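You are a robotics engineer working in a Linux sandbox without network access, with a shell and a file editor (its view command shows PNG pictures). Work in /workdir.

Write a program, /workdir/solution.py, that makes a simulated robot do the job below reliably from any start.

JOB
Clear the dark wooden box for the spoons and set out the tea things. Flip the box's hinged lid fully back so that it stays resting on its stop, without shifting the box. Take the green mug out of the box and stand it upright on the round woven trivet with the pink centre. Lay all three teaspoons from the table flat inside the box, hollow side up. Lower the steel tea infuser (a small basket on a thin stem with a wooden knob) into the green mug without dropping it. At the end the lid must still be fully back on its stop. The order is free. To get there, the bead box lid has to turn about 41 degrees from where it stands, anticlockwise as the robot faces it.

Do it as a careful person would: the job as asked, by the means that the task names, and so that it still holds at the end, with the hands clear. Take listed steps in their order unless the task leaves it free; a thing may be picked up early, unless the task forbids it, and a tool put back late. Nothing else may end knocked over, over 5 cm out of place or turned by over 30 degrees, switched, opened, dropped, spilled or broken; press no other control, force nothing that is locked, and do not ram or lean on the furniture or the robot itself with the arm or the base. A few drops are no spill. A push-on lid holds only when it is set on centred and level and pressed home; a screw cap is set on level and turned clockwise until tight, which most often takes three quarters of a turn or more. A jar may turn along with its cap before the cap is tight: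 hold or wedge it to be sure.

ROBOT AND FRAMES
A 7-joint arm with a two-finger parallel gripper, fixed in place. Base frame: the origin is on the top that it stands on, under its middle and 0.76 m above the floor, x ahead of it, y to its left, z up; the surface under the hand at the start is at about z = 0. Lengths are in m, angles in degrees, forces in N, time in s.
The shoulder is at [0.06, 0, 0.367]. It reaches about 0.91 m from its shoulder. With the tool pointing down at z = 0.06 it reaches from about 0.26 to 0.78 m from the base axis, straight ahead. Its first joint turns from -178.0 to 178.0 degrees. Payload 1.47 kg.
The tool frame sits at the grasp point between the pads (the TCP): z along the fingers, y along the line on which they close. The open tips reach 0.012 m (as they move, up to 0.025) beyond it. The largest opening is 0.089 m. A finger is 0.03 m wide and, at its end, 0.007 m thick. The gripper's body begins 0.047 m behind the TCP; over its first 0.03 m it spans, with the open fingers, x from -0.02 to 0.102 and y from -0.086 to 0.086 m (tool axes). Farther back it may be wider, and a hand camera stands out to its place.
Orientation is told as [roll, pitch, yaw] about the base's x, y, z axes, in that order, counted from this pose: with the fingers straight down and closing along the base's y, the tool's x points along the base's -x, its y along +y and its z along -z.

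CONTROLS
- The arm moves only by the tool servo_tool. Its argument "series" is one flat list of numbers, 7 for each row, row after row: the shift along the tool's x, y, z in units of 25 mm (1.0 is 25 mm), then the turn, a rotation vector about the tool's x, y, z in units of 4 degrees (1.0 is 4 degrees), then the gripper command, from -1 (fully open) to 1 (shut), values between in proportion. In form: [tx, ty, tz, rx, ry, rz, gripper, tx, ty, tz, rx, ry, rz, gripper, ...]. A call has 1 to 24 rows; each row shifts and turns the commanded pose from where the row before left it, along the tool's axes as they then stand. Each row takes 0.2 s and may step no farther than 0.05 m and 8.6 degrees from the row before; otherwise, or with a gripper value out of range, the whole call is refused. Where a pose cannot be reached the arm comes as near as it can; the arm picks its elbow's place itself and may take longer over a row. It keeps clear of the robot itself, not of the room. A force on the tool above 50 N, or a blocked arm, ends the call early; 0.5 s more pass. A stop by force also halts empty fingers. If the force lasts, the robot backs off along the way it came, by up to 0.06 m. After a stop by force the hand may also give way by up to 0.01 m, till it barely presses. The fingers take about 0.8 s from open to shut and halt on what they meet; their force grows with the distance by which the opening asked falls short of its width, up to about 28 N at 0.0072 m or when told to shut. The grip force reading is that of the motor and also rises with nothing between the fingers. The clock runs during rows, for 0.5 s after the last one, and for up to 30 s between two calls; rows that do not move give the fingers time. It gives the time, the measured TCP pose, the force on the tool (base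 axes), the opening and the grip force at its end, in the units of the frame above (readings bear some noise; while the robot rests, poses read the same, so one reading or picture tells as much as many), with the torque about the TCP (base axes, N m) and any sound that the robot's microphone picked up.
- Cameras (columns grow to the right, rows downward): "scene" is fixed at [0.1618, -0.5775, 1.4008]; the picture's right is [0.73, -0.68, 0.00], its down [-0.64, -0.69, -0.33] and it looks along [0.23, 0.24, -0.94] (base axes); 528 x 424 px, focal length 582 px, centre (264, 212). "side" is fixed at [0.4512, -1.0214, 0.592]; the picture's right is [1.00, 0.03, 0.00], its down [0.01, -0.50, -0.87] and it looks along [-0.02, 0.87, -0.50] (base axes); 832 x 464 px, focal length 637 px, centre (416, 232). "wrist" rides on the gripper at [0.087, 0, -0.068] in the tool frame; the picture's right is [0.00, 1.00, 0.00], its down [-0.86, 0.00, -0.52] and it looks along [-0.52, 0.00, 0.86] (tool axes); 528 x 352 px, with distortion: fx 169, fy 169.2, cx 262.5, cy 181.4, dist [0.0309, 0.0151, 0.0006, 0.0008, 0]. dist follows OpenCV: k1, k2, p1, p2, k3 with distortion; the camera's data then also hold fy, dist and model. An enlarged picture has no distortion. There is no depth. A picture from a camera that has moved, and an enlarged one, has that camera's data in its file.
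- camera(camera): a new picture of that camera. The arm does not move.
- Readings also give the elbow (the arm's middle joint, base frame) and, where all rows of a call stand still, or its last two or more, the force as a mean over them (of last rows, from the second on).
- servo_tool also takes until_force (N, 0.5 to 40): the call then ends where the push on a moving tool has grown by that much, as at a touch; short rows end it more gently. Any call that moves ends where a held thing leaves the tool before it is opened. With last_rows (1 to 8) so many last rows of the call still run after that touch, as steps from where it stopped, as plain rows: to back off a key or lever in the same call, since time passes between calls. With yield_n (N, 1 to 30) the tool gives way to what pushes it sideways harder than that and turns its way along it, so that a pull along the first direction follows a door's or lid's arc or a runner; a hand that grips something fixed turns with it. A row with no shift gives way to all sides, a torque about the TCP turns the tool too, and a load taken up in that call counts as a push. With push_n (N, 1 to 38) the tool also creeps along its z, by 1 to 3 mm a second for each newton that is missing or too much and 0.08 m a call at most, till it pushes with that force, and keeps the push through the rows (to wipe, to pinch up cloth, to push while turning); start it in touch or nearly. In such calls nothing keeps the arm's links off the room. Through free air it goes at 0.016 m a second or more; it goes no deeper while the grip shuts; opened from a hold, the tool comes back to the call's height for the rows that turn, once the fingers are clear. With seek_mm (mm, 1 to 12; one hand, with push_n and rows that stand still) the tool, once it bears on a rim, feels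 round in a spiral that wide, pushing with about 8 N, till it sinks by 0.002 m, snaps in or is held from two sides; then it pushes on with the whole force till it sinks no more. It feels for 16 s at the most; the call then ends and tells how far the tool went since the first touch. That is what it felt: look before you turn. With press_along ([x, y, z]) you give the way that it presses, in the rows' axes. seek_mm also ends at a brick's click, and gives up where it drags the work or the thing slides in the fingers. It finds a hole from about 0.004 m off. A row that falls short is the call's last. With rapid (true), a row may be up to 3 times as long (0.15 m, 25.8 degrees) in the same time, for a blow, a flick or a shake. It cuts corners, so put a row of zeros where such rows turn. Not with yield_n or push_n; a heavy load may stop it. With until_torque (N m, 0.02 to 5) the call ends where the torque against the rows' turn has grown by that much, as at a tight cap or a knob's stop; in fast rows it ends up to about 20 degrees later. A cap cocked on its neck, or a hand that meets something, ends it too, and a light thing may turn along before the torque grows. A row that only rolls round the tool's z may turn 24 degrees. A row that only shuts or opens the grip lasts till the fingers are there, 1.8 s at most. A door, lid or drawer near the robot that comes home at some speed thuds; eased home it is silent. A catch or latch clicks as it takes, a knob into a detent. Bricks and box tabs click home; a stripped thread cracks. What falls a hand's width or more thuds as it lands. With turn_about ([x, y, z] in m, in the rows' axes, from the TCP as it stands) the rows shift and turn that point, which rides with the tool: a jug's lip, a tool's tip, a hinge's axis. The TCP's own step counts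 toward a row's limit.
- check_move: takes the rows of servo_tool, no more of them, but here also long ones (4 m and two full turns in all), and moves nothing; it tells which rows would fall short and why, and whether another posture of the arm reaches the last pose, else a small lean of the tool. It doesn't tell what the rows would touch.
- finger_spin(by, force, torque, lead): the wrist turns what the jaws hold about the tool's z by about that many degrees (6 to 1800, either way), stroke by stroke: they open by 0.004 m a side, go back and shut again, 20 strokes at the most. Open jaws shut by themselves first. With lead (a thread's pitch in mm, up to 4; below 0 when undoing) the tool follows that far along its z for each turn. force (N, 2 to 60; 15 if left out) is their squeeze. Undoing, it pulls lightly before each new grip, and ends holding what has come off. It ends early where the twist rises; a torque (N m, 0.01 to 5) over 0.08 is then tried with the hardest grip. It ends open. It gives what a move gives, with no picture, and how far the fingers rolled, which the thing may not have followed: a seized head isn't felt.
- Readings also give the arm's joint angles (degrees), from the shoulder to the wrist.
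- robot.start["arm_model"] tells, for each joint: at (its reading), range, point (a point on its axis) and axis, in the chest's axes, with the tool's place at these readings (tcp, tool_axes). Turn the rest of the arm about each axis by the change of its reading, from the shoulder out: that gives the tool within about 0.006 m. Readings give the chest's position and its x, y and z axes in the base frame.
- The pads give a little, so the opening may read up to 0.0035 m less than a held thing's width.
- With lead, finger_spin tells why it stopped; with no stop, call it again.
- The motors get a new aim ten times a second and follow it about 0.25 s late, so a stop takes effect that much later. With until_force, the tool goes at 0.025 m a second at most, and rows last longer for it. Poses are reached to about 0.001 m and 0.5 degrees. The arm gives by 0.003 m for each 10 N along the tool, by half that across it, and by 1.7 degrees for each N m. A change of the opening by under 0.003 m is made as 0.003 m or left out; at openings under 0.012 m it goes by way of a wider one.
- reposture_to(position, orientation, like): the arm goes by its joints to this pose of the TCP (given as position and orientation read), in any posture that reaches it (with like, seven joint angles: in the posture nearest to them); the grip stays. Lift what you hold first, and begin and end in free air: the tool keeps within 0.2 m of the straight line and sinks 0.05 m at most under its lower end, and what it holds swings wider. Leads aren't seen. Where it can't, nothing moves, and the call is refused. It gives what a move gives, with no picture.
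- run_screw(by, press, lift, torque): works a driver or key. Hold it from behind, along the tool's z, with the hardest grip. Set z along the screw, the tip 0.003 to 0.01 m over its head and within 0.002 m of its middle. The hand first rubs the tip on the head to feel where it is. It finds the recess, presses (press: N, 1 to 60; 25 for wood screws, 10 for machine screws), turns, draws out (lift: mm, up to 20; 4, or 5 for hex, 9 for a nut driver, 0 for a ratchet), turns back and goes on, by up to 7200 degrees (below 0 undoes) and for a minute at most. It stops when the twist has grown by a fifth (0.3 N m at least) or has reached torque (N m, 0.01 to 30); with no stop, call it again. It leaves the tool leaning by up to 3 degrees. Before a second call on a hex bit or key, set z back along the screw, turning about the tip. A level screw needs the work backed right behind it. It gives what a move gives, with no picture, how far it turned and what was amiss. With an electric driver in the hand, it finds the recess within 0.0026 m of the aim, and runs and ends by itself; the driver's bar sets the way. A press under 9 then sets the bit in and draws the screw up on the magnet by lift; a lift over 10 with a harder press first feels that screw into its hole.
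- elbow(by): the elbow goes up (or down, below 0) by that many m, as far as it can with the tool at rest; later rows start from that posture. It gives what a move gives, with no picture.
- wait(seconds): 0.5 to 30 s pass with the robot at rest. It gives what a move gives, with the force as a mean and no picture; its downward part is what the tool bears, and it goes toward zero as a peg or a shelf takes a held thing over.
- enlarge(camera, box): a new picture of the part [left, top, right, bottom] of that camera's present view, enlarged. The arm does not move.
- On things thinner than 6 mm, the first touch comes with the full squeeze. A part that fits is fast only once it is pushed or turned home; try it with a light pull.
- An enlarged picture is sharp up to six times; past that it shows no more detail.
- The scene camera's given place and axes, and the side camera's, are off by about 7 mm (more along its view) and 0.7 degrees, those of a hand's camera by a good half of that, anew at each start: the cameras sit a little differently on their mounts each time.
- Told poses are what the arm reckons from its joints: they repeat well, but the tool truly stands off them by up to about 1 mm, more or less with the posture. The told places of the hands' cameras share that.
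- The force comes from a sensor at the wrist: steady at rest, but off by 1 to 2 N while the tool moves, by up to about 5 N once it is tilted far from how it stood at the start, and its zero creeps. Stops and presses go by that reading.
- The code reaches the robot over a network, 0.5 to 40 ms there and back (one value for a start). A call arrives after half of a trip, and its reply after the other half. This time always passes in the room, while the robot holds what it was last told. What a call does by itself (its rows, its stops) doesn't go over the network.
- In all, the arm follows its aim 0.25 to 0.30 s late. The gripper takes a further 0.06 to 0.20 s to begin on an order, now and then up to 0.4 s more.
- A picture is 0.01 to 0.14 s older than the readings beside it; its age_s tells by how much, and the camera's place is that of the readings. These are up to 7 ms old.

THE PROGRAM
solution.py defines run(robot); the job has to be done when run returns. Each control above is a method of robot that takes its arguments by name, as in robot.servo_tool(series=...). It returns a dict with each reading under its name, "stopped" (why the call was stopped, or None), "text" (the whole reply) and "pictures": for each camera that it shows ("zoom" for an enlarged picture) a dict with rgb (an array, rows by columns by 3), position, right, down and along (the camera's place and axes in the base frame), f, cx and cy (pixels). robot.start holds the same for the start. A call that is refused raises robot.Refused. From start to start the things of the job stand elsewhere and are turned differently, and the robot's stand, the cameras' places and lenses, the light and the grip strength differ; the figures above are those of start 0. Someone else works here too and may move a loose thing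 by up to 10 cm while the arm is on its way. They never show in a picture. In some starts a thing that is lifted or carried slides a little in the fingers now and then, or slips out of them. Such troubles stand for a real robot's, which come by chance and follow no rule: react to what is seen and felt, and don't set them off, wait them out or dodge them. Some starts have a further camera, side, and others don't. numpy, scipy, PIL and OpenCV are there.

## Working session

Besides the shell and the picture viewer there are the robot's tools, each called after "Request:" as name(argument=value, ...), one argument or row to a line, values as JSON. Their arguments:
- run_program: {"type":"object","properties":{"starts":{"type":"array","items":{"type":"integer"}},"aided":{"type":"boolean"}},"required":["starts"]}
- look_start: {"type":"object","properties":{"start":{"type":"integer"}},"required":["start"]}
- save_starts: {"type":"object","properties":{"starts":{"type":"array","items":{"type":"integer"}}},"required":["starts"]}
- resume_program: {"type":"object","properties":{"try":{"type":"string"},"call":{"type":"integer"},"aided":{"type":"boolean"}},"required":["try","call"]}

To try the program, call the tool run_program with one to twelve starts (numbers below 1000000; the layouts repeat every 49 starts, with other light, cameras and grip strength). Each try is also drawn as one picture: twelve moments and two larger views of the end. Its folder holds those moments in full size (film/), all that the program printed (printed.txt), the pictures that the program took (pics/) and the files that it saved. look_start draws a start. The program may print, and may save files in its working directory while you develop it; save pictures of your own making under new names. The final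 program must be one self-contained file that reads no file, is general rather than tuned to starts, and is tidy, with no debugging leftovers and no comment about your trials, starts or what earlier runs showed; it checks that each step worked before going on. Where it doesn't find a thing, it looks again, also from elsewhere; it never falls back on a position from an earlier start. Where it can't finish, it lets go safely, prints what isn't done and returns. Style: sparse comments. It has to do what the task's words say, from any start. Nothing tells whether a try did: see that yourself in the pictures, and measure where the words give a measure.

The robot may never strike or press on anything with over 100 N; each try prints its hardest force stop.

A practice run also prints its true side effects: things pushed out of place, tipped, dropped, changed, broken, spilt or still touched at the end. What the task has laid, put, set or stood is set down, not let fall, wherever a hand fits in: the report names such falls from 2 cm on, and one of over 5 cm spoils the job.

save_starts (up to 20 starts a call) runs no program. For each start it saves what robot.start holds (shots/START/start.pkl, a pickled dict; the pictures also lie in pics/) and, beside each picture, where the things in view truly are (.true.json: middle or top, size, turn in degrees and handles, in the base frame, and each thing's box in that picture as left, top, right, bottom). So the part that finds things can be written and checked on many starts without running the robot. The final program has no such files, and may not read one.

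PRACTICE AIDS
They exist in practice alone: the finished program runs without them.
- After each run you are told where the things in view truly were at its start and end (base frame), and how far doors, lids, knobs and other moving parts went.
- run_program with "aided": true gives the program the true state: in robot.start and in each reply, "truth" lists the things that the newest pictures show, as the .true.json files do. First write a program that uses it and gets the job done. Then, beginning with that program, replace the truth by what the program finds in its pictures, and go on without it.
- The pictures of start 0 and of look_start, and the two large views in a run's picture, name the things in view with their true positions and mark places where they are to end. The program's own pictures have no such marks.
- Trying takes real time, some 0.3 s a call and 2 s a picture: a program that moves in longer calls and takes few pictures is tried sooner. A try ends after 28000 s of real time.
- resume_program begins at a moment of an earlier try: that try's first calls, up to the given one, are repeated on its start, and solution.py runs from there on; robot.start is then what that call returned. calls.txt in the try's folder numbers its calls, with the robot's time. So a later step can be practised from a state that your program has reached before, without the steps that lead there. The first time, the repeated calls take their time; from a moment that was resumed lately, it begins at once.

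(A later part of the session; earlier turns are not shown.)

```bash
cd /workdir && cat src/b_vision.py
```

```text
# ---------------------------------------------------------------- pictures

def blur(image, sigma):
    return cv2.GaussianBlur(image, (0, 0), sigma)


def sample(image, pixels):
    flat = pixels.reshape(-1, pixels.shape[-2], 2).astype(np.float32)
    rows = [cv2.remap(image, flat[i:i + 30000], None, cv2.INTER_LINEAR) for i in range(0, len(flat), 30000)]
    return np.concatenate(rows).reshape(pixels.shape[:-1] + image.shape[2:])


def plane(centre, half, step, z):
    t = np.arange(-round(half / step), round(half / step) + 1) * step
    x, y = np.meshgrid(centre[0] + t, centre[1] + t)
    return np.dstack([x, y, np.full_like(x, z)])


def camera_axes(picture):
    return np.array([picture[k] for k in ('right', 'down', 'along')], float)


class View:
    """An undistorted picture, its camera, and the colour and edge maps that the finders use."""

    def __init__(self, picture, mount, in_the_way=()):
        self.rgb = np.asarray(picture['rgb'], np.float32)
        self.f, self.centre = picture['f'], np.array([picture['cx'], picture['cy']]) - 0.5
        self.told = np.array(picture['position'], float), camera_axes(picture)
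        self.correct(mount)
        self.free = np.ones(self.rgb.shape[:2], np.float32)
        for corners in in_the_way:
            hull = cv2.convexHull(np.clip(self.pixels(corners), -3000, 3000).astype(np.int32))
            cv2.fillConvexPoly(self.free, hull, 0)
        self.free = cv2.erode(self.free, np.ones((7, 7)), borderValue=0)

        log = np.log(blur(self.rgb, 0.7) + 12)
        r, g, b = np.moveaxis(log, 2, 0)
        self.light = log.mean(2)
        self.red = np.clip(r - g, 0.0, 0.45)
        self.green = np.clip((np.minimum(g - r, g - b - 0.08) - 0.04) / 0.12, 0, 1) * self.free
        self.pink = np.clip(np.minimum(r - g - 0.35, b - g + 0.08) / 0.15, 0, 1) * self.free
        slopes = cv2.Sobel(log, -1, 1, 0) / 8, cv2.Sobel(log, -1, 0, 1) / 8
        gx, gy = (3 * d - 2 * d.mean(2, keepdims=True) for d in slopes)
        energy = (gx * gx + gy * gy).mean(2) + 1e-8
        scale = energy + np.sqrt(energy * (blur(energy, 6) + 0.012 ** 2))
        # Edge directions as doubled angles, so that light-to-dark and dark-to-light count alike.
        self.edges = np.dstack([(gx * gx - gy * gy).mean(2), (2 * gx * gy).mean(2)]) * (self.free / scale)[..., None]

    def correct(self, mount):
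        """Shift and turn the told camera by mount, in its own axes."""
        eye, axes = self.told
        self.eye, self.axes = eye + mount[:3] @ axes, Rot.from_rotvec(mount[3:]).as_matrix() @ axes

    def pixels(self, points):
        q = (points - self.eye) @ self.axes.T
        return np.where(q[..., 2:] > 0.01, self.centre + self.f * q[..., :2] / np.maximum(q[..., 2:], 0.01), -99.0)

    def on_plane(self, pixels, z):
        rays = np.insert((pixels - self.centre) / self.f, 2, 1.0, axis=-1) @ self.axes
        return self.eye + rays * (z - self.eye[2]) / rays[..., 2:]

    def read(self, image, points):
        return sample(image, self.pixels(points))

    def sees(self, points, solids=()):
        """Which points lie in the picture, not too slantwise and not behind anything."""
        ray = self.eye - points
        seen = (self.read(self.free, points) > 0.99) & (ray[..., 2] > 0.55 * np.linalg.norm(ray, axis=-1))
        for solid in solids:
            seen &= ~solid.hides(points, self.eye)
        return seen

    def edge_fit(self, poses, model, edges=None):
        """How well an edge runs along each of the model's pieces (M, 2, 3) at each pose: (N, M), -1 to 1."""
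        a, b = self.pixels(placed(poses, model[:, 0])), self.pixels(placed(poses, model[:, 1]))
        e = sample(self.edges if edges is None else edges, (a + b) / 2)
        dx, dy = np.moveaxis(b - a, -1, 0)
        return (e[..., 0] * (dy * dy - dx * dx) - 2 * e[..., 1] * dx * dy) / (dx * dx + dy * dy + 1e-9)


def search(score, start, span, count):
    """The best pose on a grid about start, and its score."""
    axes = [a + np.linspace(-s, s, n if s else 1) for a, s, n in zip(start, span, count)]
    poses = np.stack(np.meshgrid(*axes), -1).reshape(-1, len(axes))
    scores = score(poses)
    return poses[np.argmax(scores)], float(scores.max())


def polish(score, pose, span, rounds=3):
    for k in range(rounds):
        pose, best = search(score, pose, np.array(span) / 2.2 ** k, [5] * len(span))
    return pose, best


def peaks(heat, grid, floor, most, size=11):
    tops = np.argwhere((heat == maximum_filter(heat, size)) & (heat > floor))
    return [grid[i, j] for i, j in sorted(tops, key=lambda t: -heat[tuple(t)])[:most]]


def mosaic(views, name, grid):
    """One of the views' maps, laid on a grid of points and averaged over the views that see them."""
    seen = [v.sees(grid) for v in views]
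    total = sum(v.read(getattr(v, name), grid) * s for v, s in zip(views, seen))
    return (total / np.maximum(sum(seen), 1)).astype(np.float32)


def distinct(found, gap):
    kept = []
    for pose, score in sorted(found, key=lambda f: -f[1]):
        if all(apart(pose, other) > gap for other, _ in kept):
            kept.append((pose, score))
    return kept


def table_grain(view, grid):
    """The fine pattern of the table as this view shows it, and where it shows wood at all."""
    rgb = view.read(view.rgb, grid)
    r, g, b = np.moveaxis(blur(rgb, 2), 2, 0)
    light = np.log(rgb.mean(2) + 10)
    grain = blur(light, 0.8) - blur(light, 5)
    wood = view.sees(grid) & (r > 1.1 * g) & (g > 0.98 * b) & (r < 2.2 * g)
    return grain / np.sqrt(blur(grain * grain, 6) + 0.02 ** 2), wood


def calibrate(views, grid):
    """The correction of the hand camera's mount that makes the views agree about the table's grain."""
    step = grid[0, 1, 0] - grid[0, 0, 0]
    flat = []
    for view in views:
        grain, wood = table_grain(view, grid)
        image = np.clip(128 + 50 * grain, 0, 255).astype(np.uint8)
        flat.append((view, image, cv2.erode(wood.astype(np.uint8), np.ones((15, 15)))))
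    matches = []
    for (u, image_u, wood_u), (v, image_v, wood_v) in itertools.combinations(flat, 2):
        p = cv2.goodFeaturesToTrack(image_u, 80, 0.05, 12, mask=wood_u & wood_v, blockSize=9)
        if p is None:
            continue
        q, found, miss = cv2.calcOpticalFlowPyrLK(image_u, image_v, p, None, winSize=(21, 21), maxLevel=2)
        keep = ((found > 0) & (miss < 18) & (np.linalg.norm(q - p, axis=2) * step < 0.025)).ravel()
        if keep.sum() >= 4:
            p, q = (grid[0, 0] + np.insert(c[keep, 0] * step, 2, 0.0, axis=1) for c in (p, q))
            matches.append((u, u.pixels(p), v, v.pixels(q)))

    def misfit(mount):
        for view in views:
            view.correct(mount)
        gaps = [(u.on_plane(p, 0) - v.on_plane(q, 0))[:, :2].ravel() for u, p, v, q in matches]
        return np.concatenate(gaps + [mount * np.repeat([0.1, 0.05], 3)])

    mount = np.zeros(6)
    for scale in (0.003, 0.001, 0.0005):
        mount = least_squares(misfit, mount, loss='cauchy', f_scale=scale, x_scale=0.003).x
    misfit(mount)
    return mount


def bare_table(views, grid):
    """Where the views show the same wood grain at the table's height, so that nothing lies there."""
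    flat = [(*table_grain(view, grid), view.sees(grid)) for view in views]
    alike, pairs = np.zeros((2, *grid.shape[:2]))
    for (a, wood_a, seen_a), (b, wood_b, seen_b) in itertools.combinations(flat, 2):
        if (seen_a & seen_b).any():
            alike += (wood_a & wood_b) * blur(a * b, 4) / np.sqrt(blur(a * a, 4) * blur(b * b, 4) + 1e-6)
            pairs += seen_a & seen_b
    return cv2.medianBlur((alike > 0.4 * pairs + 0.01).astype(np.uint8), 7)


# ---------------------------------------------------------------- finding things

def visible(view, pose, model, solids):
    return model[view.sees(placed(pose, model.mean(1))[0], solids)]


def model_score(views, pose, model, solids, soften=0):
    """A function that scores poses near pose by those edges of the model that can be seen."""
    parts = [(v, visible(v, pose, model, solids), blur(v.edges, soften) if soften else v.edges) for v in views]
    parts = [part for part in parts if len(part[1])]
    count = max(sum(len(m) for _, m, _ in parts), len(model) / 4)
    return lambda poses: sum((v.edge_fit(poses, m, e).sum(1) for v, m, e in parts), np.zeros(len(poses))) / count


def box_edges():
    x, y = BOX_HALF - BOX_WALL
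    inner = [[x, y, BOX_RIM], [x, -y, BOX_RIM], [-x, -y, BOX_RIM], [-x, y, BOX_RIM]]
    outer = block([*-BOX_HALF, 0], [*BOX_HALF, BOX_RIM]).edges()
    return np.concatenate([outer] + [straight(inner[i - 1], inner[i]) for i in range(4)])


def box_score(views, pose, lid, others=(), soften=0):
    solids = [s.moved(pose) for s in wall_solids() + [lid_solid(lid), block([*-BOX_HALF, 0], [*BOX_HALF, BOX_FLOOR])]]
    model = np.concatenate([box_edges(), lid_solid(lid).edges()])
    return model_score(views, pose, model, solids + list(others), soften)


def fit_lid(views, pose, angles):
    def score(angle):
        solids = [s.moved(pose) for s in wall_solids() + [lid_solid(angle)]]
        return model_score(views, pose, lid_solid(angle).edges(), solids)(pose[None])[0]
    return max(angles, key=score)


def fit_box(views, pose, lid, others=(), span=(0.008, 0.008, 3)):
    count = [int(s / unit) + 3 for s, unit in zip(span, (0.002, 0.002, 1))]
    pose, _ = search(box_score(views, pose, lid, others, 2), pose, span, count)
    return polish(box_score(views, pose, lid, others), pose, (0.003, 0.003, 1.5))


def find_box(views, near, lid, span=(0.06, 0.03), yaws=range(0, 360, 4)):
    """The box whose middle is within span, in its own axes, of near."""
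    views = sorted(views, key=lambda v: apart(v.eye, near) + (not v.sees(at(near, 0.05)[None])[0]))[:4]
    shifts = np.mgrid[-span[0]:span[0]:0.007, -span[1]:span[1]:0.007, 0:1].reshape(3, -1).T
    found = []
    for yaw in yaws:
        start = np.array([near[0], near[1], yaw])
        poses = start + shifts @ turn('z', yaw).T
        scores = box_score(views, start, lid, soften=3)(poses)
        found.append((poses[scores.argmax()], scores.max()))
    return max((fit_box(views, pose, lid) for pose, _ in sorted(found, key=lambda f: -f[1])[:5]), key=lambda f: f[1])


def green_spots(views, grid):
    return peaks(blur(mosaic(views, 'green', grid), 0.02 / (grid[0, 1, 0] - grid[0, 0, 0])), grid, 0.04, 4, 21)


def find_mug(views, near, span, foot, solids):
    """The upright green mug's place and the way its handle points, or None."""
    rim = np.concatenate([pieces(arc(r, r, foot + MUG_HEIGHT, count=33)) for r in (MUG_RADIUS, MUG_RADIUS - 0.004)])
    loop = np.array([[0.055, 0, 0.083], [0.066, 0, 0.078], [0.072, 0, 0.066], [0.072, 0, 0.054]]) + foot * UP
    wall = np.concatenate([arc(MUG_RADIUS, MUG_RADIUS, foot + z, count=37) for z in (0.05, 0.07)])

    def green(poses, model, body):
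        points, total, count = placed(poses, model), 0, 1
        for v in views:
            seen = v.sees(points, solids) & (body.distance(v.on_plane(v.pixels(points), foot + 0.09)) > 0.003)
            total, count = total + (v.read(v.green, points) * seen).sum(1), count + seen.sum(1)
        return total / count

    grid = plane(near, span, 0.003, 0)
    heat = model_score(views, at(near, 0), rim, solids, 1.5)(grid.reshape(-1, 3)).reshape(grid.shape[:2])
    for spot in peaks(heat, grid, 0.05, 5):
        pose, score = polish(model_score(views, spot, rim, solids), spot, (0.003, 0.003, 0))
        body = mug_solids(pose, foot)[0]
        poses = pose + np.outer(np.arange(0, 360, 4), UP)
        handle = uniform_filter1d(green(poses, loop, body), 5, mode='wrap')
        mouth = placed(pose, arc(0.025, 0.025, foot + MUG_HEIGHT))
        pale = sum(np.sum(v.sees(mouth, solids) * np.sign(0.22 - v.read(v.red, mouth))) for v in views) > 0
        if score > 0.27 and pale and max(handle.max(), green(pose, wall, body)[0]) > 0.25:
            return poses[handle.argmax()], handle.max() > 0.2
    return None


def find_trivet(views, grid):
    """Places with a pink ring about a pale nub and a broad pale weave round it, the best first."""
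    step = grid[0, 1, 0] - grid[0, 0, 0]
    found = []
    for spot in peaks(blur(mosaic(views, 'pink', grid), 0.012 / step), grid, 0.08, 6):
        near = [v for v in views if v.sees(placed(at(spot, 0), arc(0.03, 0.03, TRIVET_TOP))[0]).all()]

        def score(poses):
            def ring(name, r):
                points = placed(poses, arc(r, r, TRIVET_TOP + 0.004))
                return np.mean([v.read(getattr(v, name), points) for v in near], 0)
            pink = (ring('pink', 0.013) + ring('pink', 0.019)) / 2
            weave = ring('red', 0.06).mean(1) + ring('pink', 0.045).mean(1)
            return pink.mean(1) - pink.std(1) - ring('pink', 0.003).mean(1) - np.maximum(weave - 0.2, 0)
        if near:
            found.append(polish(score, at(spot, 0), (0.01, 0.01, 0)))
    return distinct(found, 0.05)


def trivet_middle(view, nub):
    """The middle of the pale weave's outline, where the trivet does not rock under a load."""
    grid = plane(nub, 0.13, 0.001, TRIVET_TOP)
    pale = blur(view.read(view.light, grid) - 3 * view.read(view.red, grid), 1)
    pale = cv2.morphologyEx(pale, cv2.MORPH_CLOSE, np.ones((9, 9)))

    def score(poses):
        def ring(r):
            return sample(pale, (placed(poses, arc(r, r, 0, count=60)) - grid[0, 0])[..., :2] / 0.001)
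        return np.clip(ring(0.08) + ring(0.085) - ring(0.095) - ring(0.1), 0, 1).mean(1)
    return search(score, nub, (0.014, 0.014, 0), (15, 15, 1))[0]


def grey_spots(view, grid, most=12):
    """Small patches that are less red than the wood about them."""
    red, seen = view.read(view.red, grid), view.sees(grid).astype(np.float32)
    around, within = (blur(red * seen, s) / (blur(seen, s) + 1e-6) for s in (12, 4))
    return peaks((around - within) * (blur(seen, 4) > 0.8), grid, 0.015, most)


def spoon_outline(grow, z):
    """Four quarters of the bowl and two sides of the arched handle, grown outward."""
    bowl = [arc(0.023 + grow, 0.0145 + grow, z + 0.008, side * a, side * (a + 75), 5, 0.047)
            for side in (1, -1) for a in (0, 75)]
    x = np.linspace(-0.066, 0.018, 11)
    width = np.maximum(np.interp(x, [-0.066, 0.018], [0.0047, 0.0022]) + grow, 0)
    height = z + np.interp(x, [-0.066, -0.01, 0.018], [0.003, 0.012, 0.013])
    return bowl + [np.stack([x, side * width, height], -1) for side in (1, -1)]


def spoon_score(view, z, soften=0):
    edges = blur(view.edges, soften) if soften else view.edges
    outline, inside, outside = (spoon_outline(grow, z) for grow in (0.0, -0.005, 0.005))
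    ends = np.array([[x, y, z + 0.004] for x in (-0.066, -0.076) for y in (-0.002, 0.002)])
    steel = view.red - (0.12 * view.light if z else 0)
    hollow = np.concatenate([arc(0.016 * k, 0.01 * k, z + 0.005, count=9, x=0.047) for k in (0.4, 0.7, 1)])

    def score(poses):
        parts = []
        for line, a, b in zip(outline, inside, outside):
            greyer = view.read(steel, placed(poses, b)) - view.read(steel, placed(poses, a))
            parts.append(view.edge_fit(poses, pieces(line), edges).mean(1) + np.clip(greyer / 0.15, -1, 1).mean(1) / 2)
        glitter = np.minimum(view.read(view.light, placed(poses, hollow)).std(1) / 0.18, 1)
        end = np.clip(view.read(steel, placed(poses, ends)) @ [-1, -1, 1, 1] / 0.3, -1, 1)
        return (0.55 * np.average(parts, 0, [1, 1, 1, 1, 2, 2]) + 0.35 * np.min(parts, 0) + 0.1 * end) * glitter
    return score


def separate(found):
    """The best of these spoons that do not lie in one another's place."""
    kept = []
    for pose, score in sorted(found, key=lambda f: -f[1]):
        axis = placed(pose, [[x, 0, 0] for x in np.linspace(-0.07, 0.07, 15)])[0]
        if all(np.mean([np.all(np.abs(local(other, p)[:2]) < (0.07, 0.011)) for p in axis]) < 0.3 for other, _ in kept):
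            kept.append((pose, score))
    return kept


def find_spoons(view, near, span, z=0.0, solids=()):
    """Spoons that lie wholly in this view at height z, as poses with the bowl along +x."""
    def from_bowl(poses):
        return np.column_stack([placed(poses, [[-0.047, 0, 0]])[:, 0, :2], poses[:, 2]])
    rough, fine = spoon_score(view, z, 1.5), spoon_score(view, z)
    found = []
    for spot in grey_spots(view, plane(near, span + 0.07, 0.002, z + 0.008)):
        pose, _ = search(lambda p: rough(from_bowl(p)), at(spot, 0), (0.006, 0.006, 178), (5, 5, 90))
        pose, score = polish(fine, from_bowl(pose[None])[0], (0.003, 0.003, 3))
        if view.sees(placed(pose, np.concatenate(spoon_outline(0, z)))[0], solids).mean() > 0.8:
            found.append((pose, score))
    return separate(found)


def infuser_score(view, place, foot=0.0, soften=0):
    """Scores an upright infuser by its lid's rim and even grey, its stem and its knob."""
    edges = blur(view.edges, soften) if soften else view.edges
    ray = at(place, 0) - view.eye * [1, 1, 0]
    side = np.cross(UP, ray) / np.linalg.norm(ray)
    rim = pieces(arc(BASKET_RADIUS, BASKET_RADIUS, foot + BASKET_TOP))
    stem = [straight(s * side + (foot + 0.05) * UP, s * side + (foot + 0.12) * UP) for s in (0.0016, -0.0016)]
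    knob = pieces(arc(KNOB_RADIUS, KNOB_RADIUS, foot + KNOB_HEIGHT, count=13))
    disc, around = (arc(r, r, foot + BASKET_TOP) for r in (0.015, 0.026))

    def score(poses):
        round_fit = view.edge_fit(poses, rim, edges).reshape(len(poses), 4, -1).mean(2)
        top_fit = view.edge_fit(poses, np.concatenate(stem + [knob]), edges).mean(1)
        red_in, red_out = (np.median(view.read(view.red, placed(poses, ring)), 1) for ring in (disc, around))
        return (round_fit.mean(1) + round_fit.min(1)) / 2 + top_fit / 2 + np.clip(red_out - 2 * red_in, -0.15, 0.15) * 2
    return score


def find_infusers(view, near, span):
    found = []
    for spot in grey_spots(view, plane(near, span + 0.03, 0.002, BASKET_TOP)):
        pose, _ = search(infuser_score(view, spot, soften=1.5), at(spot, 0), (0.015, 0.015, 0), (11, 11, 1))
        found.append(polish(infuser_score(view, pose), pose, (0.003, 0.003, 0)))
    return distinct(found, 0.02)


def knob_in_mug(view, mug, foot):
    """Whether the wooden knob shows against the mug's pale inside."""
    grid = plane(mug, 0.04, 0.001, foot + MUG_HEIGHT)
    inside = np.linalg.norm(grid[..., :2] - mug[:2], axis=-1) < MUG_RADIUS - 0.006
    r, _, b = view.read(view.rgb, grid)[inside].T
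    warmth = (r - b) / np.percentile(r, 90)
    return np.sum(warmth > np.median(warmth) + 0.15) > 60


def likeness(before, now, place, radius):
    """How well two views agree about a disc round the place, from -1 to 1."""
    grid = plane(place, radius, 0.001, place[2])
    seen = before.sees(grid) & now.sees(grid) & (np.linalg.norm(grid - place, axis=-1) < radius)
    a, b = (blur(v.read(v.light, grid), 3)[seen] for v in (before, now))
    return np.corrcoef(a, b)[0, 1] if seen.sum() > 1000 else 0.0
```

```bash
cd /workdir && cat src/z_debug.py src/z_inject.py mk.sh q6.py; ls; ls tries 2>/dev/null | tail -30
```

```text
# ======== development only
import pickle as _pk, time as _t, traceback as _tb
_log = open('log.txt', 'w', buffering=1)
_state = dict(clock=0.0, truth={}, n=0, pics=[])
def _f(x):
    if isinstance(x, np.ndarray): return str(np.round(x, 4).tolist()) if x.size < 8 else f'<{x.shape}>'
    if isinstance(x, (float, np.floating)): return f'{x:.3f}'
    if isinstance(x, (list, tuple)): return '[' + ' '.join(_f(y) for y in x[:5]) + ']'
    if isinstance(x, View): return f'V{x.n}'
    return str(x)[:60]
def _L(*a): print(f"{_state['clock']:6.1f} #{_state['n']}", *a, file=_log)
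class _Robot:
    def __init__(s, r): s.r = r; s.start = r.start; s.Refused = r.Refused
    def __getattr__(s, k):
        def call(**a):
            t = _t.time(); _state['n'] += 1
            try: r = getattr(s.r, k)(**a)
            except s.Refused as e:
                _L('  .', k, 'REFUSED', e); raise
            _state['clock'] = r.get('clock', _state['clock'])
            if 'position' in r:
                _L('  .', k, len(a.get('series', [])) // 7, a.get('until_force', ''), r['position'], r['orientation'], 'F', r['force'], r['wrist_torque'], 'gap', r['finger_gap'], 'q', r['joint angles'], r['stopped'] or '', r.get('sound', ''), r.get('sounds', ''), f'{_t.time() - t:.1f}s')
                extra = set(r) - {'position', 'orientation', 'force', 'wrist_torque', 'finger_gap', 'grasp_force', 'joint angles', 'elbow', 'clock', 'stopped', 'text', 'pictures', 'truth', 'chest position', 'chest axes', 'mean force'}; extra = {e for e in extra if not e.startswith(('joints allow', 'stopped in'))}
                if extra: _L('  . EXTRA', {e: r[e] for e in extra})
            elif k == 'check_move': _L('  .', k, r['text'][:150])
            if k == 'enlarge':
                _state['last'] = dict(pic=r['pictures']['zoom'], truth=r.get('truth'), call=_state['n'])
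                for q in r.get('truth') or []:
                    if q['name'] in ('teaspoon', 'mug', 'filled tea infuser', 'round weaving', 'bead box', 'bead box lid'):
                        key = (q['name'], tuple(q.get('centre', q.get('top'))), q.get('yaw'), q.get('tilt'))
                        if key not in _state['truth']:
                            _state['truth'][key] = 1; _L('  T', *key, q.get('now', ''), q.get('foot_top_z', ''))
            return r
        return call
_series = Arm.series
_take = Arm.take
_err = open('err.txt', 'w')
def series(s, poses):
    s._t = poses[-1]; s._n = len(poses); return _series(s, poses)
def take(s, r):
    o = _take(s, r)
    if getattr(s, '_t', None) is not None:
        print(_state['n'], s._n, int(bool(o)), *np.round((s.p - s._t[0]) * 1000, 2), *np.round(Rot.from_matrix(s.R @ s._t[1].T).as_rotvec(degrees=True), 2), file=_err, flush=True)
    s._t = None
    return o
Arm.series, Arm.take = series, take
_look = Arm.look
def look(s, *a, **k):
    v = _look(s, *a, **k); v.n = len(_state['pics'])
    _state['pics'].append(dict(_state['last'], p=s.p, R=s.R, gap=s.gap, mount=s.mount)); _L('  look', v.n)
    return v
Arm.look = look
def _wrap(holder, name, show=True):
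    fn = holder[name] if isinstance(holder, dict) else getattr(holder, name)
    def w(*a, **k):
        if not isinstance(holder, dict): _L('>', name)
        r = fn(*a, **k)
        if r is not None: _L('  =', name, _f(r))
        return r
    if isinstance(holder, dict): holder[name] = w
    else: setattr(holder, name, w)
for _n in ('find_spoons', 'find_infusers', 'find_trivet', 'find_mug', 'knob_in_mug', 'likeness', 'fit_box', 'fit_lid', 'calibrate'): _wrap(globals(), _n)
for _n in ('open_lid', 'move_mug', 'move_spoon', 'park_spoon', 'level_spoon', 'lay_in_box', 'park_infuser', 'lower_infuser', 'recover', 'pick', 'set_down'): _wrap(Job, _n)
_cs = Job.count_spoons
def cs(s):
    r = _cs(s); _L('  laid', [_f(np.r_[local(s.box, at(p, 0))[:2], wrap(p[2] - s.box[2])]) for p in s.laid]); return r
Job.count_spoons = cs
_rc = Job.recover
def rc(s):
    _pk.dump(({k: v for k, v in s.__dict__.items() if k not in ('arm', 'trivet_view')}, {k: v for k, v in s.arm.__dict__.items() if k != 'robot'}), open(f"state{_state['n']}.pkl", 'wb')); _rc(s)
Job.recover = rc
_si = Setback.__init__
def si(s, *a): _L('!!', *a); _si(s, *a)
Setback.__init__ = si
_run = run
def run(robot):
    t = _t.time()
    try: _run(_Robot(robot))
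    except Exception:
        _L(_tb.format_exc()); print(_tb.format_exc()[-300:])
    _pk.dump(_state['pics'], open('pics.pkl', 'wb')); print(f"clock {_state['clock']} real {_t.time() - t:.0f} cpu {_t.process_time():.0f}")

_done = set()
_ts = Job.take_stock
def ts(s):
    _ts(s); global _job; _job = s
    s.trivet = s.trivet + [0.06, -0.06, 0]; s.infuser = s.infuser + [-0.05, 0.07, 0]
    s.loose = [s.loose[0] + [0.07, 0.05, 30]] + s.loose[1:]
    s.box = s.box + [-0.04, -0.05, 12]; s.mug = s.mug + [-0.04, -0.05, 12]
Job.take_stock = ts
_pk0 = Job.pick
def pk(s, name, *a):
    _pk0(s, name, *a)
    if name in _done: return
    _done.add(name); arm = s.arm; load, arm.load = arm.load, None
    _L('INJECT', name)
    arm.line((arm.p + {'mug': 0.012, 'infuser': 0.006, 'spoon': 0.06}[name] * UP, arm.R))
    arm.grip(min(arm.gap + 0.03, FULL_GAP)); arm.line(backed(arm.pose, 0.05)); arm.grip(0.0)
    arm.load = load
Job.pick = pk
cd /workdir && cat src/a_head.py src/b_vision.py src/c_arm.py src/d_job.py > lib.py
if [ "$1" = final ]; then cp lib.py solution.py; else cat lib.py src/z_debug.py > solution.py; fi
python -m py_compile solution.py
import re,glob,sys,numpy as np
for f in sorted(glob.glob(f'runs/{sys.argv[1]}*/log.txt')):
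    rows=[]
    for l in open(f):
        m=re.search(r'#(\d+)\s+\. (\w+) (\d+) (\S*) (\[.*?\]) (\[.*?\]) F .* gap (\S+) q (\[.*?\])',l)
        if m: rows.append((int(m[1]),m[2][:5],int(m[3]),eval(m[5]),eval(m[6]),float(m[7]),eval(m[8])))
    bad=[i for i,r in enumerate(rows) if r[6][5]<8 or abs(r[6][2])>35 or abs(r[6][4])>50]
    if not bad: continue
    print(f[5:-8]); last=None
    for i in sorted(set(bad)|{i+1 for i in bad}|{i-1 for i in bad}):
        if i>=len(rows): continue
        r=rows[i]; p=r[3]
        key=np.array(r[6])
        if last is not None and np.abs(key-last).max()<12: continue
        last=key
        print('  ',r[0],r[1],r[2],f'r {np.hypot(p[0]-.06,p[1]):.3f} z {p[2]:.3f}',np.round(r[4]).astype(int).tolist(),r[5],np.round(r[6]).astype(int).tolist())
__pycache__
base.py
cx.sh
dv.py
ed.py
endv.py
exp1.py
exp2.py
fake.py
fin.py
final_017.py
hold.py
lay.py
lg.sh
lib.py
lv.sh
meas.py
mk.sh
mm.py
mont.py
mounts.pkl
ov.py
pics
pk.py
q6.py
runs
rv.py
shots
solution.py
sp.py
src
start0
t1.py
t10.py
t11.py
t12.py
t13.py
t14.py
t15.py
t16.py
t17.py
t18.py
t19.py
t2.py
t20.py
t3.pkl
t3.py
t4.py
t5.py
t6.py
t7.py
t8.py
t9.py
tab.py
v
vis.py
vis2.py
```

```bash
cd /workdir && ls runs | tail -40; grep -n "#1[0-4][0-9] " runs/022_start171/log.txt | cut -c1-260 | head -90
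```

```text
014_start47
014_start48
014_start6
015_start23
015_start29
015_start3
015_start31
016_start0
016_start1
016_start21
016_start23
016_start24
016_start25
016_start26
016_start3
016_start34
016_start35
016_start41
016_start5
017_start125
017_start126
017_start127
017_start128
017_start129
017_start135
017_start136
017_start137
017_start140
017_start142
017_start143
017_start144
018_start142
018_start143
019_start143
020_start143
021_start143
022_start149
022_start167
022_start171
022_start192
196: 157.2 #100   . servo_tool 9  [0.0825, -0.2205, 0.1073] [0.1, 0.0, 111.0] F [0.0, 0.4, 0.8] [-0.07, 0.0, -0.01] gap 0.0294 q [-72.2, -14.2, -18.0, 178.3, -16.6, 15.8, -4.7]    2.1s
197: 157.2 #101   look 24
198: 160.9 #102   . servo_tool 15 4 [0.0829, -0.2205, 0.0321] [0.1, -0.1, 111.0] F [0.0, -0.4, 0.1] [0.05, -0.01, 0.0] gap 0.0294 q [-100.1, 21.0, 28.6, 170.2, 49.3, -13.2, -52.6]    3.4s
199: 162.2 #103   . servo_tool 3 4 [0.082, -0.2198, 0.0266] [-0.4, 0.0, 111.1] F [-0.1, -0.2, -0.3] [0.02, -0.03, 0.01] gap 0.0294 q [-103.3, 23.5, 29.9, 170.0, 46.8, -15.2, -52.4]    1.7s
200: 163.6 #104   . servo_tool 2  [0.0821, -0.2204, 0.0275] [-0.4, 0.0, 111.0] F [0.0, -0.2, -0.1] [0.03, -0.01, -0.01] gap 0.0125 q [-103.2, 23.1, 29.8, 170.0, 46.9, -14.9, -52.4]    1.1s
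201: 164.9 #105   . servo_tool 9 2 [0.0819, -0.2204, 0.0253] [-0.4, 0.0, 111.0] F [0.0, -0.2, 0.0] [0.03, -0.02, 0.0] gap 0.0125 q [-103.5, 23.9, 29.9, 169.8, 46.5, -15.6, -52.2] stopped in row 4: the force on the tool changed by as much as was asked; the comm
202: 166.2 #106   . servo_tool 2  [0.0819, -0.2204, 0.0252] [-0.4, 0.1, 111.0] F [0.0, -0.2, -0.1] [0.01, -0.02, 0.0] gap 0.0067 q [-103.6, 24.0, 29.9, 169.8, 46.5, -15.6, -52.2]    1.3s
203: 166.2 #106 INJECT spoon
204: 168.4 #107   . servo_tool 5  [0.0822, -0.2201, 0.0856] [-0.2, 0.1, 111.3] F [0.0, -0.6, -0.4] [0.08, -0.01, 0.0] gap 0.0067 q [-132.9, 22.1, 63.2, 156.1, 123.3, -23.4, -128.4]    3.0s
205: 170.0 #108   . servo_tool 2  [0.0821, -0.2202, 0.0856] [-0.2, 0.1, 111.3] F [0.0, -0.5, -0.1] [0.07, -0.01, -0.01] gap 0.0368 q [-132.9, 22.1, 63.1, 156.1, 123.2, -23.4, -128.4]    1.8s
206: 171.4 #109   . servo_tool 4  [0.0816, -0.2207, 0.1352] [-0.2, 0.1, 111.3] F [-0.2, -0.4, -0.1] [0.04, -0.05, 0.0] gap 0.0368 q [-158.0, 21.1, 87.0, 153.3, 138.3, -32.5, -145.6]    1.9s
207: 173.0 #110   . servo_tool 2  [0.0818, -0.2207, 0.1352] [-0.2, 0.1, 111.3] F [-0.2, -0.3, -0.2] [0.04, -0.04, 0.0] gap 0.0 q [-158.0, 21.2, 87.0, 153.2, 138.3, -32.5, -145.6]    1.7s
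208: 174.2 #111   . servo_tool 3  [0.0825, -0.2209, 0.1072] [0.1, -0.2, 111.2] F [-0.1, -0.1, -0.3] [-0.01, -0.04, 0.0] gap 0.0 q [-142.8, 21.7, 72.8, 154.5, 130.7, -27.9, -136.5]    1.4s
209: 174.2 #111 !! the thing slipped out of the fingers
210: 174.2 #111 > recover
211: 175.6 #112   . servo_tool 2  [0.0822, -0.2207, 0.1071] [0.1, -0.2, 111.2] F [-0.2, -0.2, -0.4] [0.01, -0.05, 0.0] gap 0.0141 q [-142.9, 21.7, 72.9, 154.6, 130.6, -27.9, -136.5]    1.2s
212: 177.2 #113   . servo_tool 5  [0.082, -0.2203, 0.1673] [0.1, -0.2, 111.2] F [-0.4, -0.1, -0.2] [0.0, -0.07, 0.0] gap 0.0141 q [-170.2, 25.1, 101.2, 152.2, 140.0, -40.5, -146.4]    1.4s
213: 177.2 #113 > move_spoon
214: 179.0 #114   . servo_tool 6  [0.0868, -0.2687, 0.2998] [-0.1, 0.2, 111.1] F [0.0, -0.2, -0.3] [0.02, -0.02, 0.0] gap 0.0141 q [-168.4, 44.8, 114.7, 134.5, 137.9, -73.0, -142.1]    1.7s
215: 180.8 #115   . servo_tool 2  [0.0868, -0.2687, 0.2997] [-0.1, 0.2, 111.1] F [-0.1, -0.2, -0.3] [0.03, -0.03, 0.0] gap 0.089 q [-168.4, 44.8, 114.6, 134.5, 137.9, -73.0, -142.1]    1.4s
216: 180.8 #116   . reposture_to REFUSED it found no way there; nothing moved
217: 182.3 #117   . servo_tool 4  [0.0868, -0.2687, 0.3006] [0.0, 0.2, 95.8] F [0.0, -0.3, -0.1] [0.03, -0.02, -0.01] gap 0.089 q [-171.3, 40.1, 114.6, 133.7, 141.4, -70.3, -131.2]    1.0s
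218: 183.1 #118   . servo_tool 1  [0.0869, -0.2686, 0.2996] [-0.1, -0.3, 95.9] F [0.0, -0.4, 0.1] [0.06, -0.01, 0.01] gap 0.089 q [-170.6, 40.1, 113.8, 133.4, 141.5, -70.4, -131.4]    0.8s
219: 183.1 #119   T teaspoon (0.092, -0.243, 0.007) 111.0 0  [0.0, 0.014]
220: 183.1 #119   look 25
221: 183.1 #119   = find_spoons [[[0.092, -0.2427, 110.9917] 1.022] [[0.2559, -0.0672, 174.3719] 0.854] [[0.0768, -0.0888, -164.5] 0.355] [[0.1939, -0.1255, -21.6281] 0.274] [[-0.0698, -0.09, -14.4463] 0.272]]
222: 183.1 #119 > level_spoon
223: 183.1 #119   = level_spoon False
224: 183.1 #120   . check_move every row is in reach
225: 183.1 #120 > pick
226: 185.2 #121   . servo_tool 2  [0.0869, -0.2686, 0.2996] [-0.1, -0.3, 95.8] F [-0.1, -0.3, 0.1] [0.05, -0.03, 0.01] gap 0.0304 q [-170.6, 40.1, 113.8, 133.5, 141.5, -70.4, -131.4]    1.2s
227: 187.5 #122   . servo_tool 8  [0.0916, -0.243, 0.1073] [0.3, 0.0, 111.1] F [0.1, -0.5, 0.1] [0.07, -0.01, -0.01] gap 0.0304 q [-144.4, 33.9, 77.7, 152.7, 116.5, -37.8, -122.5]    1.5s
228: 187.5 #123   look 26
229: 191.3 #124   . servo_tool 15 4 [0.0918, -0.2432, 0.0322] [-0.2, 0.2, 111.0] F [0.4, -0.6, 0.0] [0.07, 0.04, 0.0] gap 0.0304 q [-123.0, 37.6, 53.0, 156.8, 86.8, -29.0, -93.9]    2.8s
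230: 192.5 #125   . servo_tool 3 4 [0.0918, -0.2426, 0.0272] [0.2, -0.1, 110.9] F [-0.1, -0.5, 0.2] [0.07, -0.04, 0.01] gap 0.0304 q [-121.8, 38.8, 51.8, 156.8, 84.5, -29.9, -91.6]    1.1s
231: 193.9 #126   . servo_tool 2  [0.0918, -0.2427, 0.0272] [0.2, -0.1, 110.9] F [-0.2, -0.4, 0.3] [0.07, -0.05, 0.0] gap 0.0131 q [-121.8, 38.8, 51.8, 156.8, 84.4, -29.9, -91.5]    1.0s
232: 195.1 #127   . servo_tool 9 2 [0.0915, -0.2429, 0.0254] [0.2, -0.1, 110.9] F [0.0, -0.2, 0.5] [0.02, -0.04, 0.01] gap 0.0131 q [-121.6, 39.2, 51.4, 156.9, 83.5, -30.0, -90.8] stopped in row 3: the force on the tool changed by as much as was asked; the com
233: 196.5 #128   . servo_tool 2  [0.0915, -0.2428, 0.0254] [0.2, -0.1, 110.9] F [-0.2, -0.3, 0.3] [0.03, -0.03, 0.01] gap 0.0067 q [-121.5, 39.2, 51.4, 156.9, 83.5, -30.0, -90.8]    1.5s
234: 198.5 #129   . servo_tool 7  [0.0923, -0.2427, 0.1067] [-0.2, 0.0, 111.0] F [-0.4, -0.2, -0.4] [0.02, -0.08, 0.01] gap 0.0067 q [-143.4, 31.9, 76.0, 152.0, 119.3, -35.8, -125.4]    3.4s
235: 198.5 #129 > park_spoon
236: 202.6 #130   . servo_tool 24  [0.1973, -0.2765, 0.1059] [0.1, 0.0, -171.0] F [-0.2, -0.4, -0.5] [0.06, -0.05, 0.0] gap 0.0067 q [-127.7, 82.1, 85.7, 141.7, 91.5, -81.2, -175.4]    5.1s
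237: 202.6 #130   . EXTRA {'out of reach, approached as far as the arm can': 'row 17 (row 17: joint 7 at its end (1 is at the shoulder); short by 0.009 m and 6.0 degrees)'}
238: 202.6 #130 !! the arm fell short of its aim
239: 202.6 #130 > recover
240: 203.8 #131   . servo_tool 3  [0.1967, -0.2763, 0.1357] [0.1, 0.0, -171.1] F [-0.1, -0.5, -0.3] [0.07, -0.04, -0.01] gap 0.0067 q [-128.2, 90.5, 92.8, 141.7, 91.9, -92.1, -175.5]    1.9s
241: 205.3 #132   . servo_tool 10  [0.2328, -0.2626, 0.1247] [0.4, -0.4, -164.9] F [-0.4, -0.4, -0.2] [0.05, -0.08, 0.01] gap 0.0067 q [-120.3, 81.1, 88.6, 140.4, 94.2, -82.7, -175.3]    2.2s
242: 205.3 #132   . EXTRA {'out of reach, approached as far as the arm can': 'row 4 (row 4: joint 7 at its end (1 is at the shoulder); short by 0.027 m and 6.0 degrees)'}
243: 205.3 #132 !! the arm fell short of its aim
244: 210.7 #133   . servo_tool 24 2.5 [0.2325, -0.2626, 0.056] [0.4, -0.4, -165.0] F [0.0, -0.2, -0.1] [0.02, -0.02, 0.0] gap 0.0067 q [-116.6, 77.5, 75.3, 139.8, 86.6, -71.5, -172.9]    6.8s
245: 213.6 #134   . servo_tool 13 2.5 [0.2321, -0.2628, 0.0252] [0.4, -0.4, -164.9] F [0.0, -0.3, 0.5] [0.07, -0.03, 0.01] gap 0.0067 q [-114.8, 79.2, 70.3, 138.6, 81.9, -69.4, -171.6] stopped in row 12: the force on the tool changed by as much as was asked; t
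246: 215.0 #135   . servo_tool 2  [0.2321, -0.2628, 0.0253] [0.4, -0.4, -164.9] F [-0.1, -0.8, 0.5] [0.11, -0.03, 0.0] gap 0.0208 q [-114.9, 79.2, 70.3, 138.6, 82.0, -69.4, -171.7]    2.5s
247: 216.6 #136   . servo_tool 5  [0.2321, -0.263, 0.0855] [0.5, -0.4, -164.9] F [0.1, -0.3, -0.3] [0.04, -0.01, -0.01] gap 0.0208 q [-118.1, 75.0, 80.0, 140.3, 91.7, -72.6, -174.4]    1.6s
248: 216.6 #136 > move_spoon
249: 218.4 #137   . servo_tool 9  [0.2335, -0.2606, 0.216] [0.3, -0.4, -165.4] F [-0.1, -0.5, -0.1] [0.07, -0.02, 0.0] gap 0.0208 q [-119.6, 83.1, 104.4, 137.7, 105.1, -94.9, -175.0]    1.9s
250: 218.4 #137   . EXTRA {'out of reach, approached as far as the arm can': 'row 6 (row 6: joint 6, 7 at its end (1 is at the shoulder); short by 0.019 m and 1.0 degrees)'}
251: 218.4 #137 !! the arm fell short of its aim
252: 218.4 #137 > recover
253: 219.6 #138   . servo_tool 5  [0.2342, -0.2595, 0.2365] [0.5, -0.4, -165.9] F [-0.4, -0.6, 0.1] [0.08, -0.08, 0.01] gap 0.0208 q [-119.6, 80.2, 106.9, 136.4, 108.6, -94.8, -175.1]    1.2s
254: 219.6 #138   . EXTRA {'out of reach, approached as far as the arm can': 'row 3 (row 3: joint 6, 7 at its end (1 is at the shoulder); short by 0.018 m and 0.0 degrees)'}
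255: 219.6 #138 !! the arm fell short of its aim
256: 219.6 #138 > move_spoon
257: 220.7 #139   . servo_tool 3  [0.2345, -0.2574, 0.2526] [0.5, -0.4, -165.9] F [0.1, -0.5, -0.2] [0.07, 0.0, 0.0] gap 0.0208 q [-119.6, 78.2, 108.9, 135.4, 111.3, -94.9, -175.4]    1.2s
258: 220.7 #139   . EXTRA {'out of reach, approached as far as the arm can': 'row 2 (row 2: joint 6, 7 at its end (1 is at the shoulder); short by 0.031 m and 1.0 degrees)'}
259: 220.7 #139 !! the arm fell short of its aim
260: 220.7 #139 > recover
261: 220.7 #139 > move_spoon
262: 221.5 #140   . servo_tool 2  [0.2356, -0.2558, 0.2642] [0.6, 0.0, -166.4] F [0.0, -0.7, -0.2] [0.1, -0.02, -0.01] gap 0.0208 q [-119.8, 76.8, 110.5, 134.7, 113.2, -94.7, -175.3]    0.7s
263: 221.5 #140   . EXTRA {'out of reach, approached as far as the arm can': 'row 1 (row 1: joint 6, 7 at its end (1 is at the shoulder); short by 0.013 m and 0.0 degrees)'}
264: 221.5 #140 !! the arm fell short of its aim
265: 221.5 #140 > recover
266: 221.5 #140 > lower_infuser
267: 222.3 #141   . servo_tool 2  [0.2356, -0.2536, 0.2723] [0.6, 0.0, -166.4] F [0.1, -0.3, -0.2] [0.04, 0.0, 0.0] gap 0.0208 q [-119.7, 76.3, 111.7, 134.3, 114.3, -95.2, -175.2]    1.0s
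268: 222.3 #141   . EXTRA {'out of reach, approached as far as the arm can': 'row 1 (row 1: joint 6, 7 at its end (1 is at the shoulder); short by 0.01 m and 0.0 degrees)'}
269: 222.3 #141 !! the arm fell short of its aim
270: 222.3 #141 > recover
271: 222.3 #141 > lower_infuser
272: 223.2 #142   . servo_tool 2  [0.2364, -0.2529, 0.2792] [0.5, 0.0, -166.9] F [0.1, -0.3, -0.1] [0.04, 0.0, 0.0] gap 0.0208 q [-119.8, 74.7, 112.2, 133.5, 115.8, -94.7, -175.3]    0.8s
273: 223.2 #142   . EXTRA {'out of reach, approached as far as the arm can': 'row 1 (row 1: joint 6, 7 at its end (1 is at the shoulder); short by 0.007 m and 0.0 degrees)'}
274: 223.2 #142 !! the arm fell short of its aim
275: 223.2 #142 > recover
276: 223.2 #142 > lower_infuser
277: 224.0 #143   . servo_tool 1  [0.2371, -0.2508, 0.2884] [0.6, 0.0, -166.9] F [0.2, -0.5, 0.0] [0.07, 0.01, 0.01] gap 0.0208 q [-119.8, 73.2, 113.1, 132.7, 117.4, -94.6, -175.6]    0.8s
278: 224.0 #143   . EXTRA {'out of reach, approached as far as the arm can': 'row 1 (row 1: joint 6, 7 at its end (1 is at the shoulder); short by 0.011 m and 1.0 degrees)'}
279: 224.0 #143 !! the arm fell short of its aim
280: 224.0 #143 > recover
281: 224.0 #143 > lower_infuser
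282: 224.9 #144   . servo_tool 1  [0.2369, -0.2498, 0.2924] [0.5, 0.0, -167.4] F [-0.1, -0.3, -0.3] [0.03, -0.03, 0.0] gap 0.0208 q [-119.8, 72.8, 113.7, 132.4, 118.0, -94.8, -175.1]    1.1s
283: 224.9 #144   . EXTRA {'out of reach, approached as far as the arm can': 'row 1 (row 1: joint 6, 7 at its end (1 is at the shoulder); short by 0.008 m and 1.0 degrees)'}
284: 226.7 #145   . servo_tool 2  [0.237, -0.2499, 0.2924] [0.5, 0.0, -167.4] F [-0.1, -0.3, -0.3] [0.03, -0.03, 0.0] gap 0.0883 q [-119.8, 72.8, 113.7, 132.4, 118.0, -94.8, -175.1]    2.1s
285: 231.4 #146   . reposture_to 0  [0.4824, 0.006, 0.3] [-0.2, 0.2, -179.1] F [0.0, -0.2, 0.2] [0.03, -0.01, 0.0] gap 0.0883 q [0.8, -7.3, -0.1, 129.7, 0.2, 57.5, -0.2]    5.9s
```

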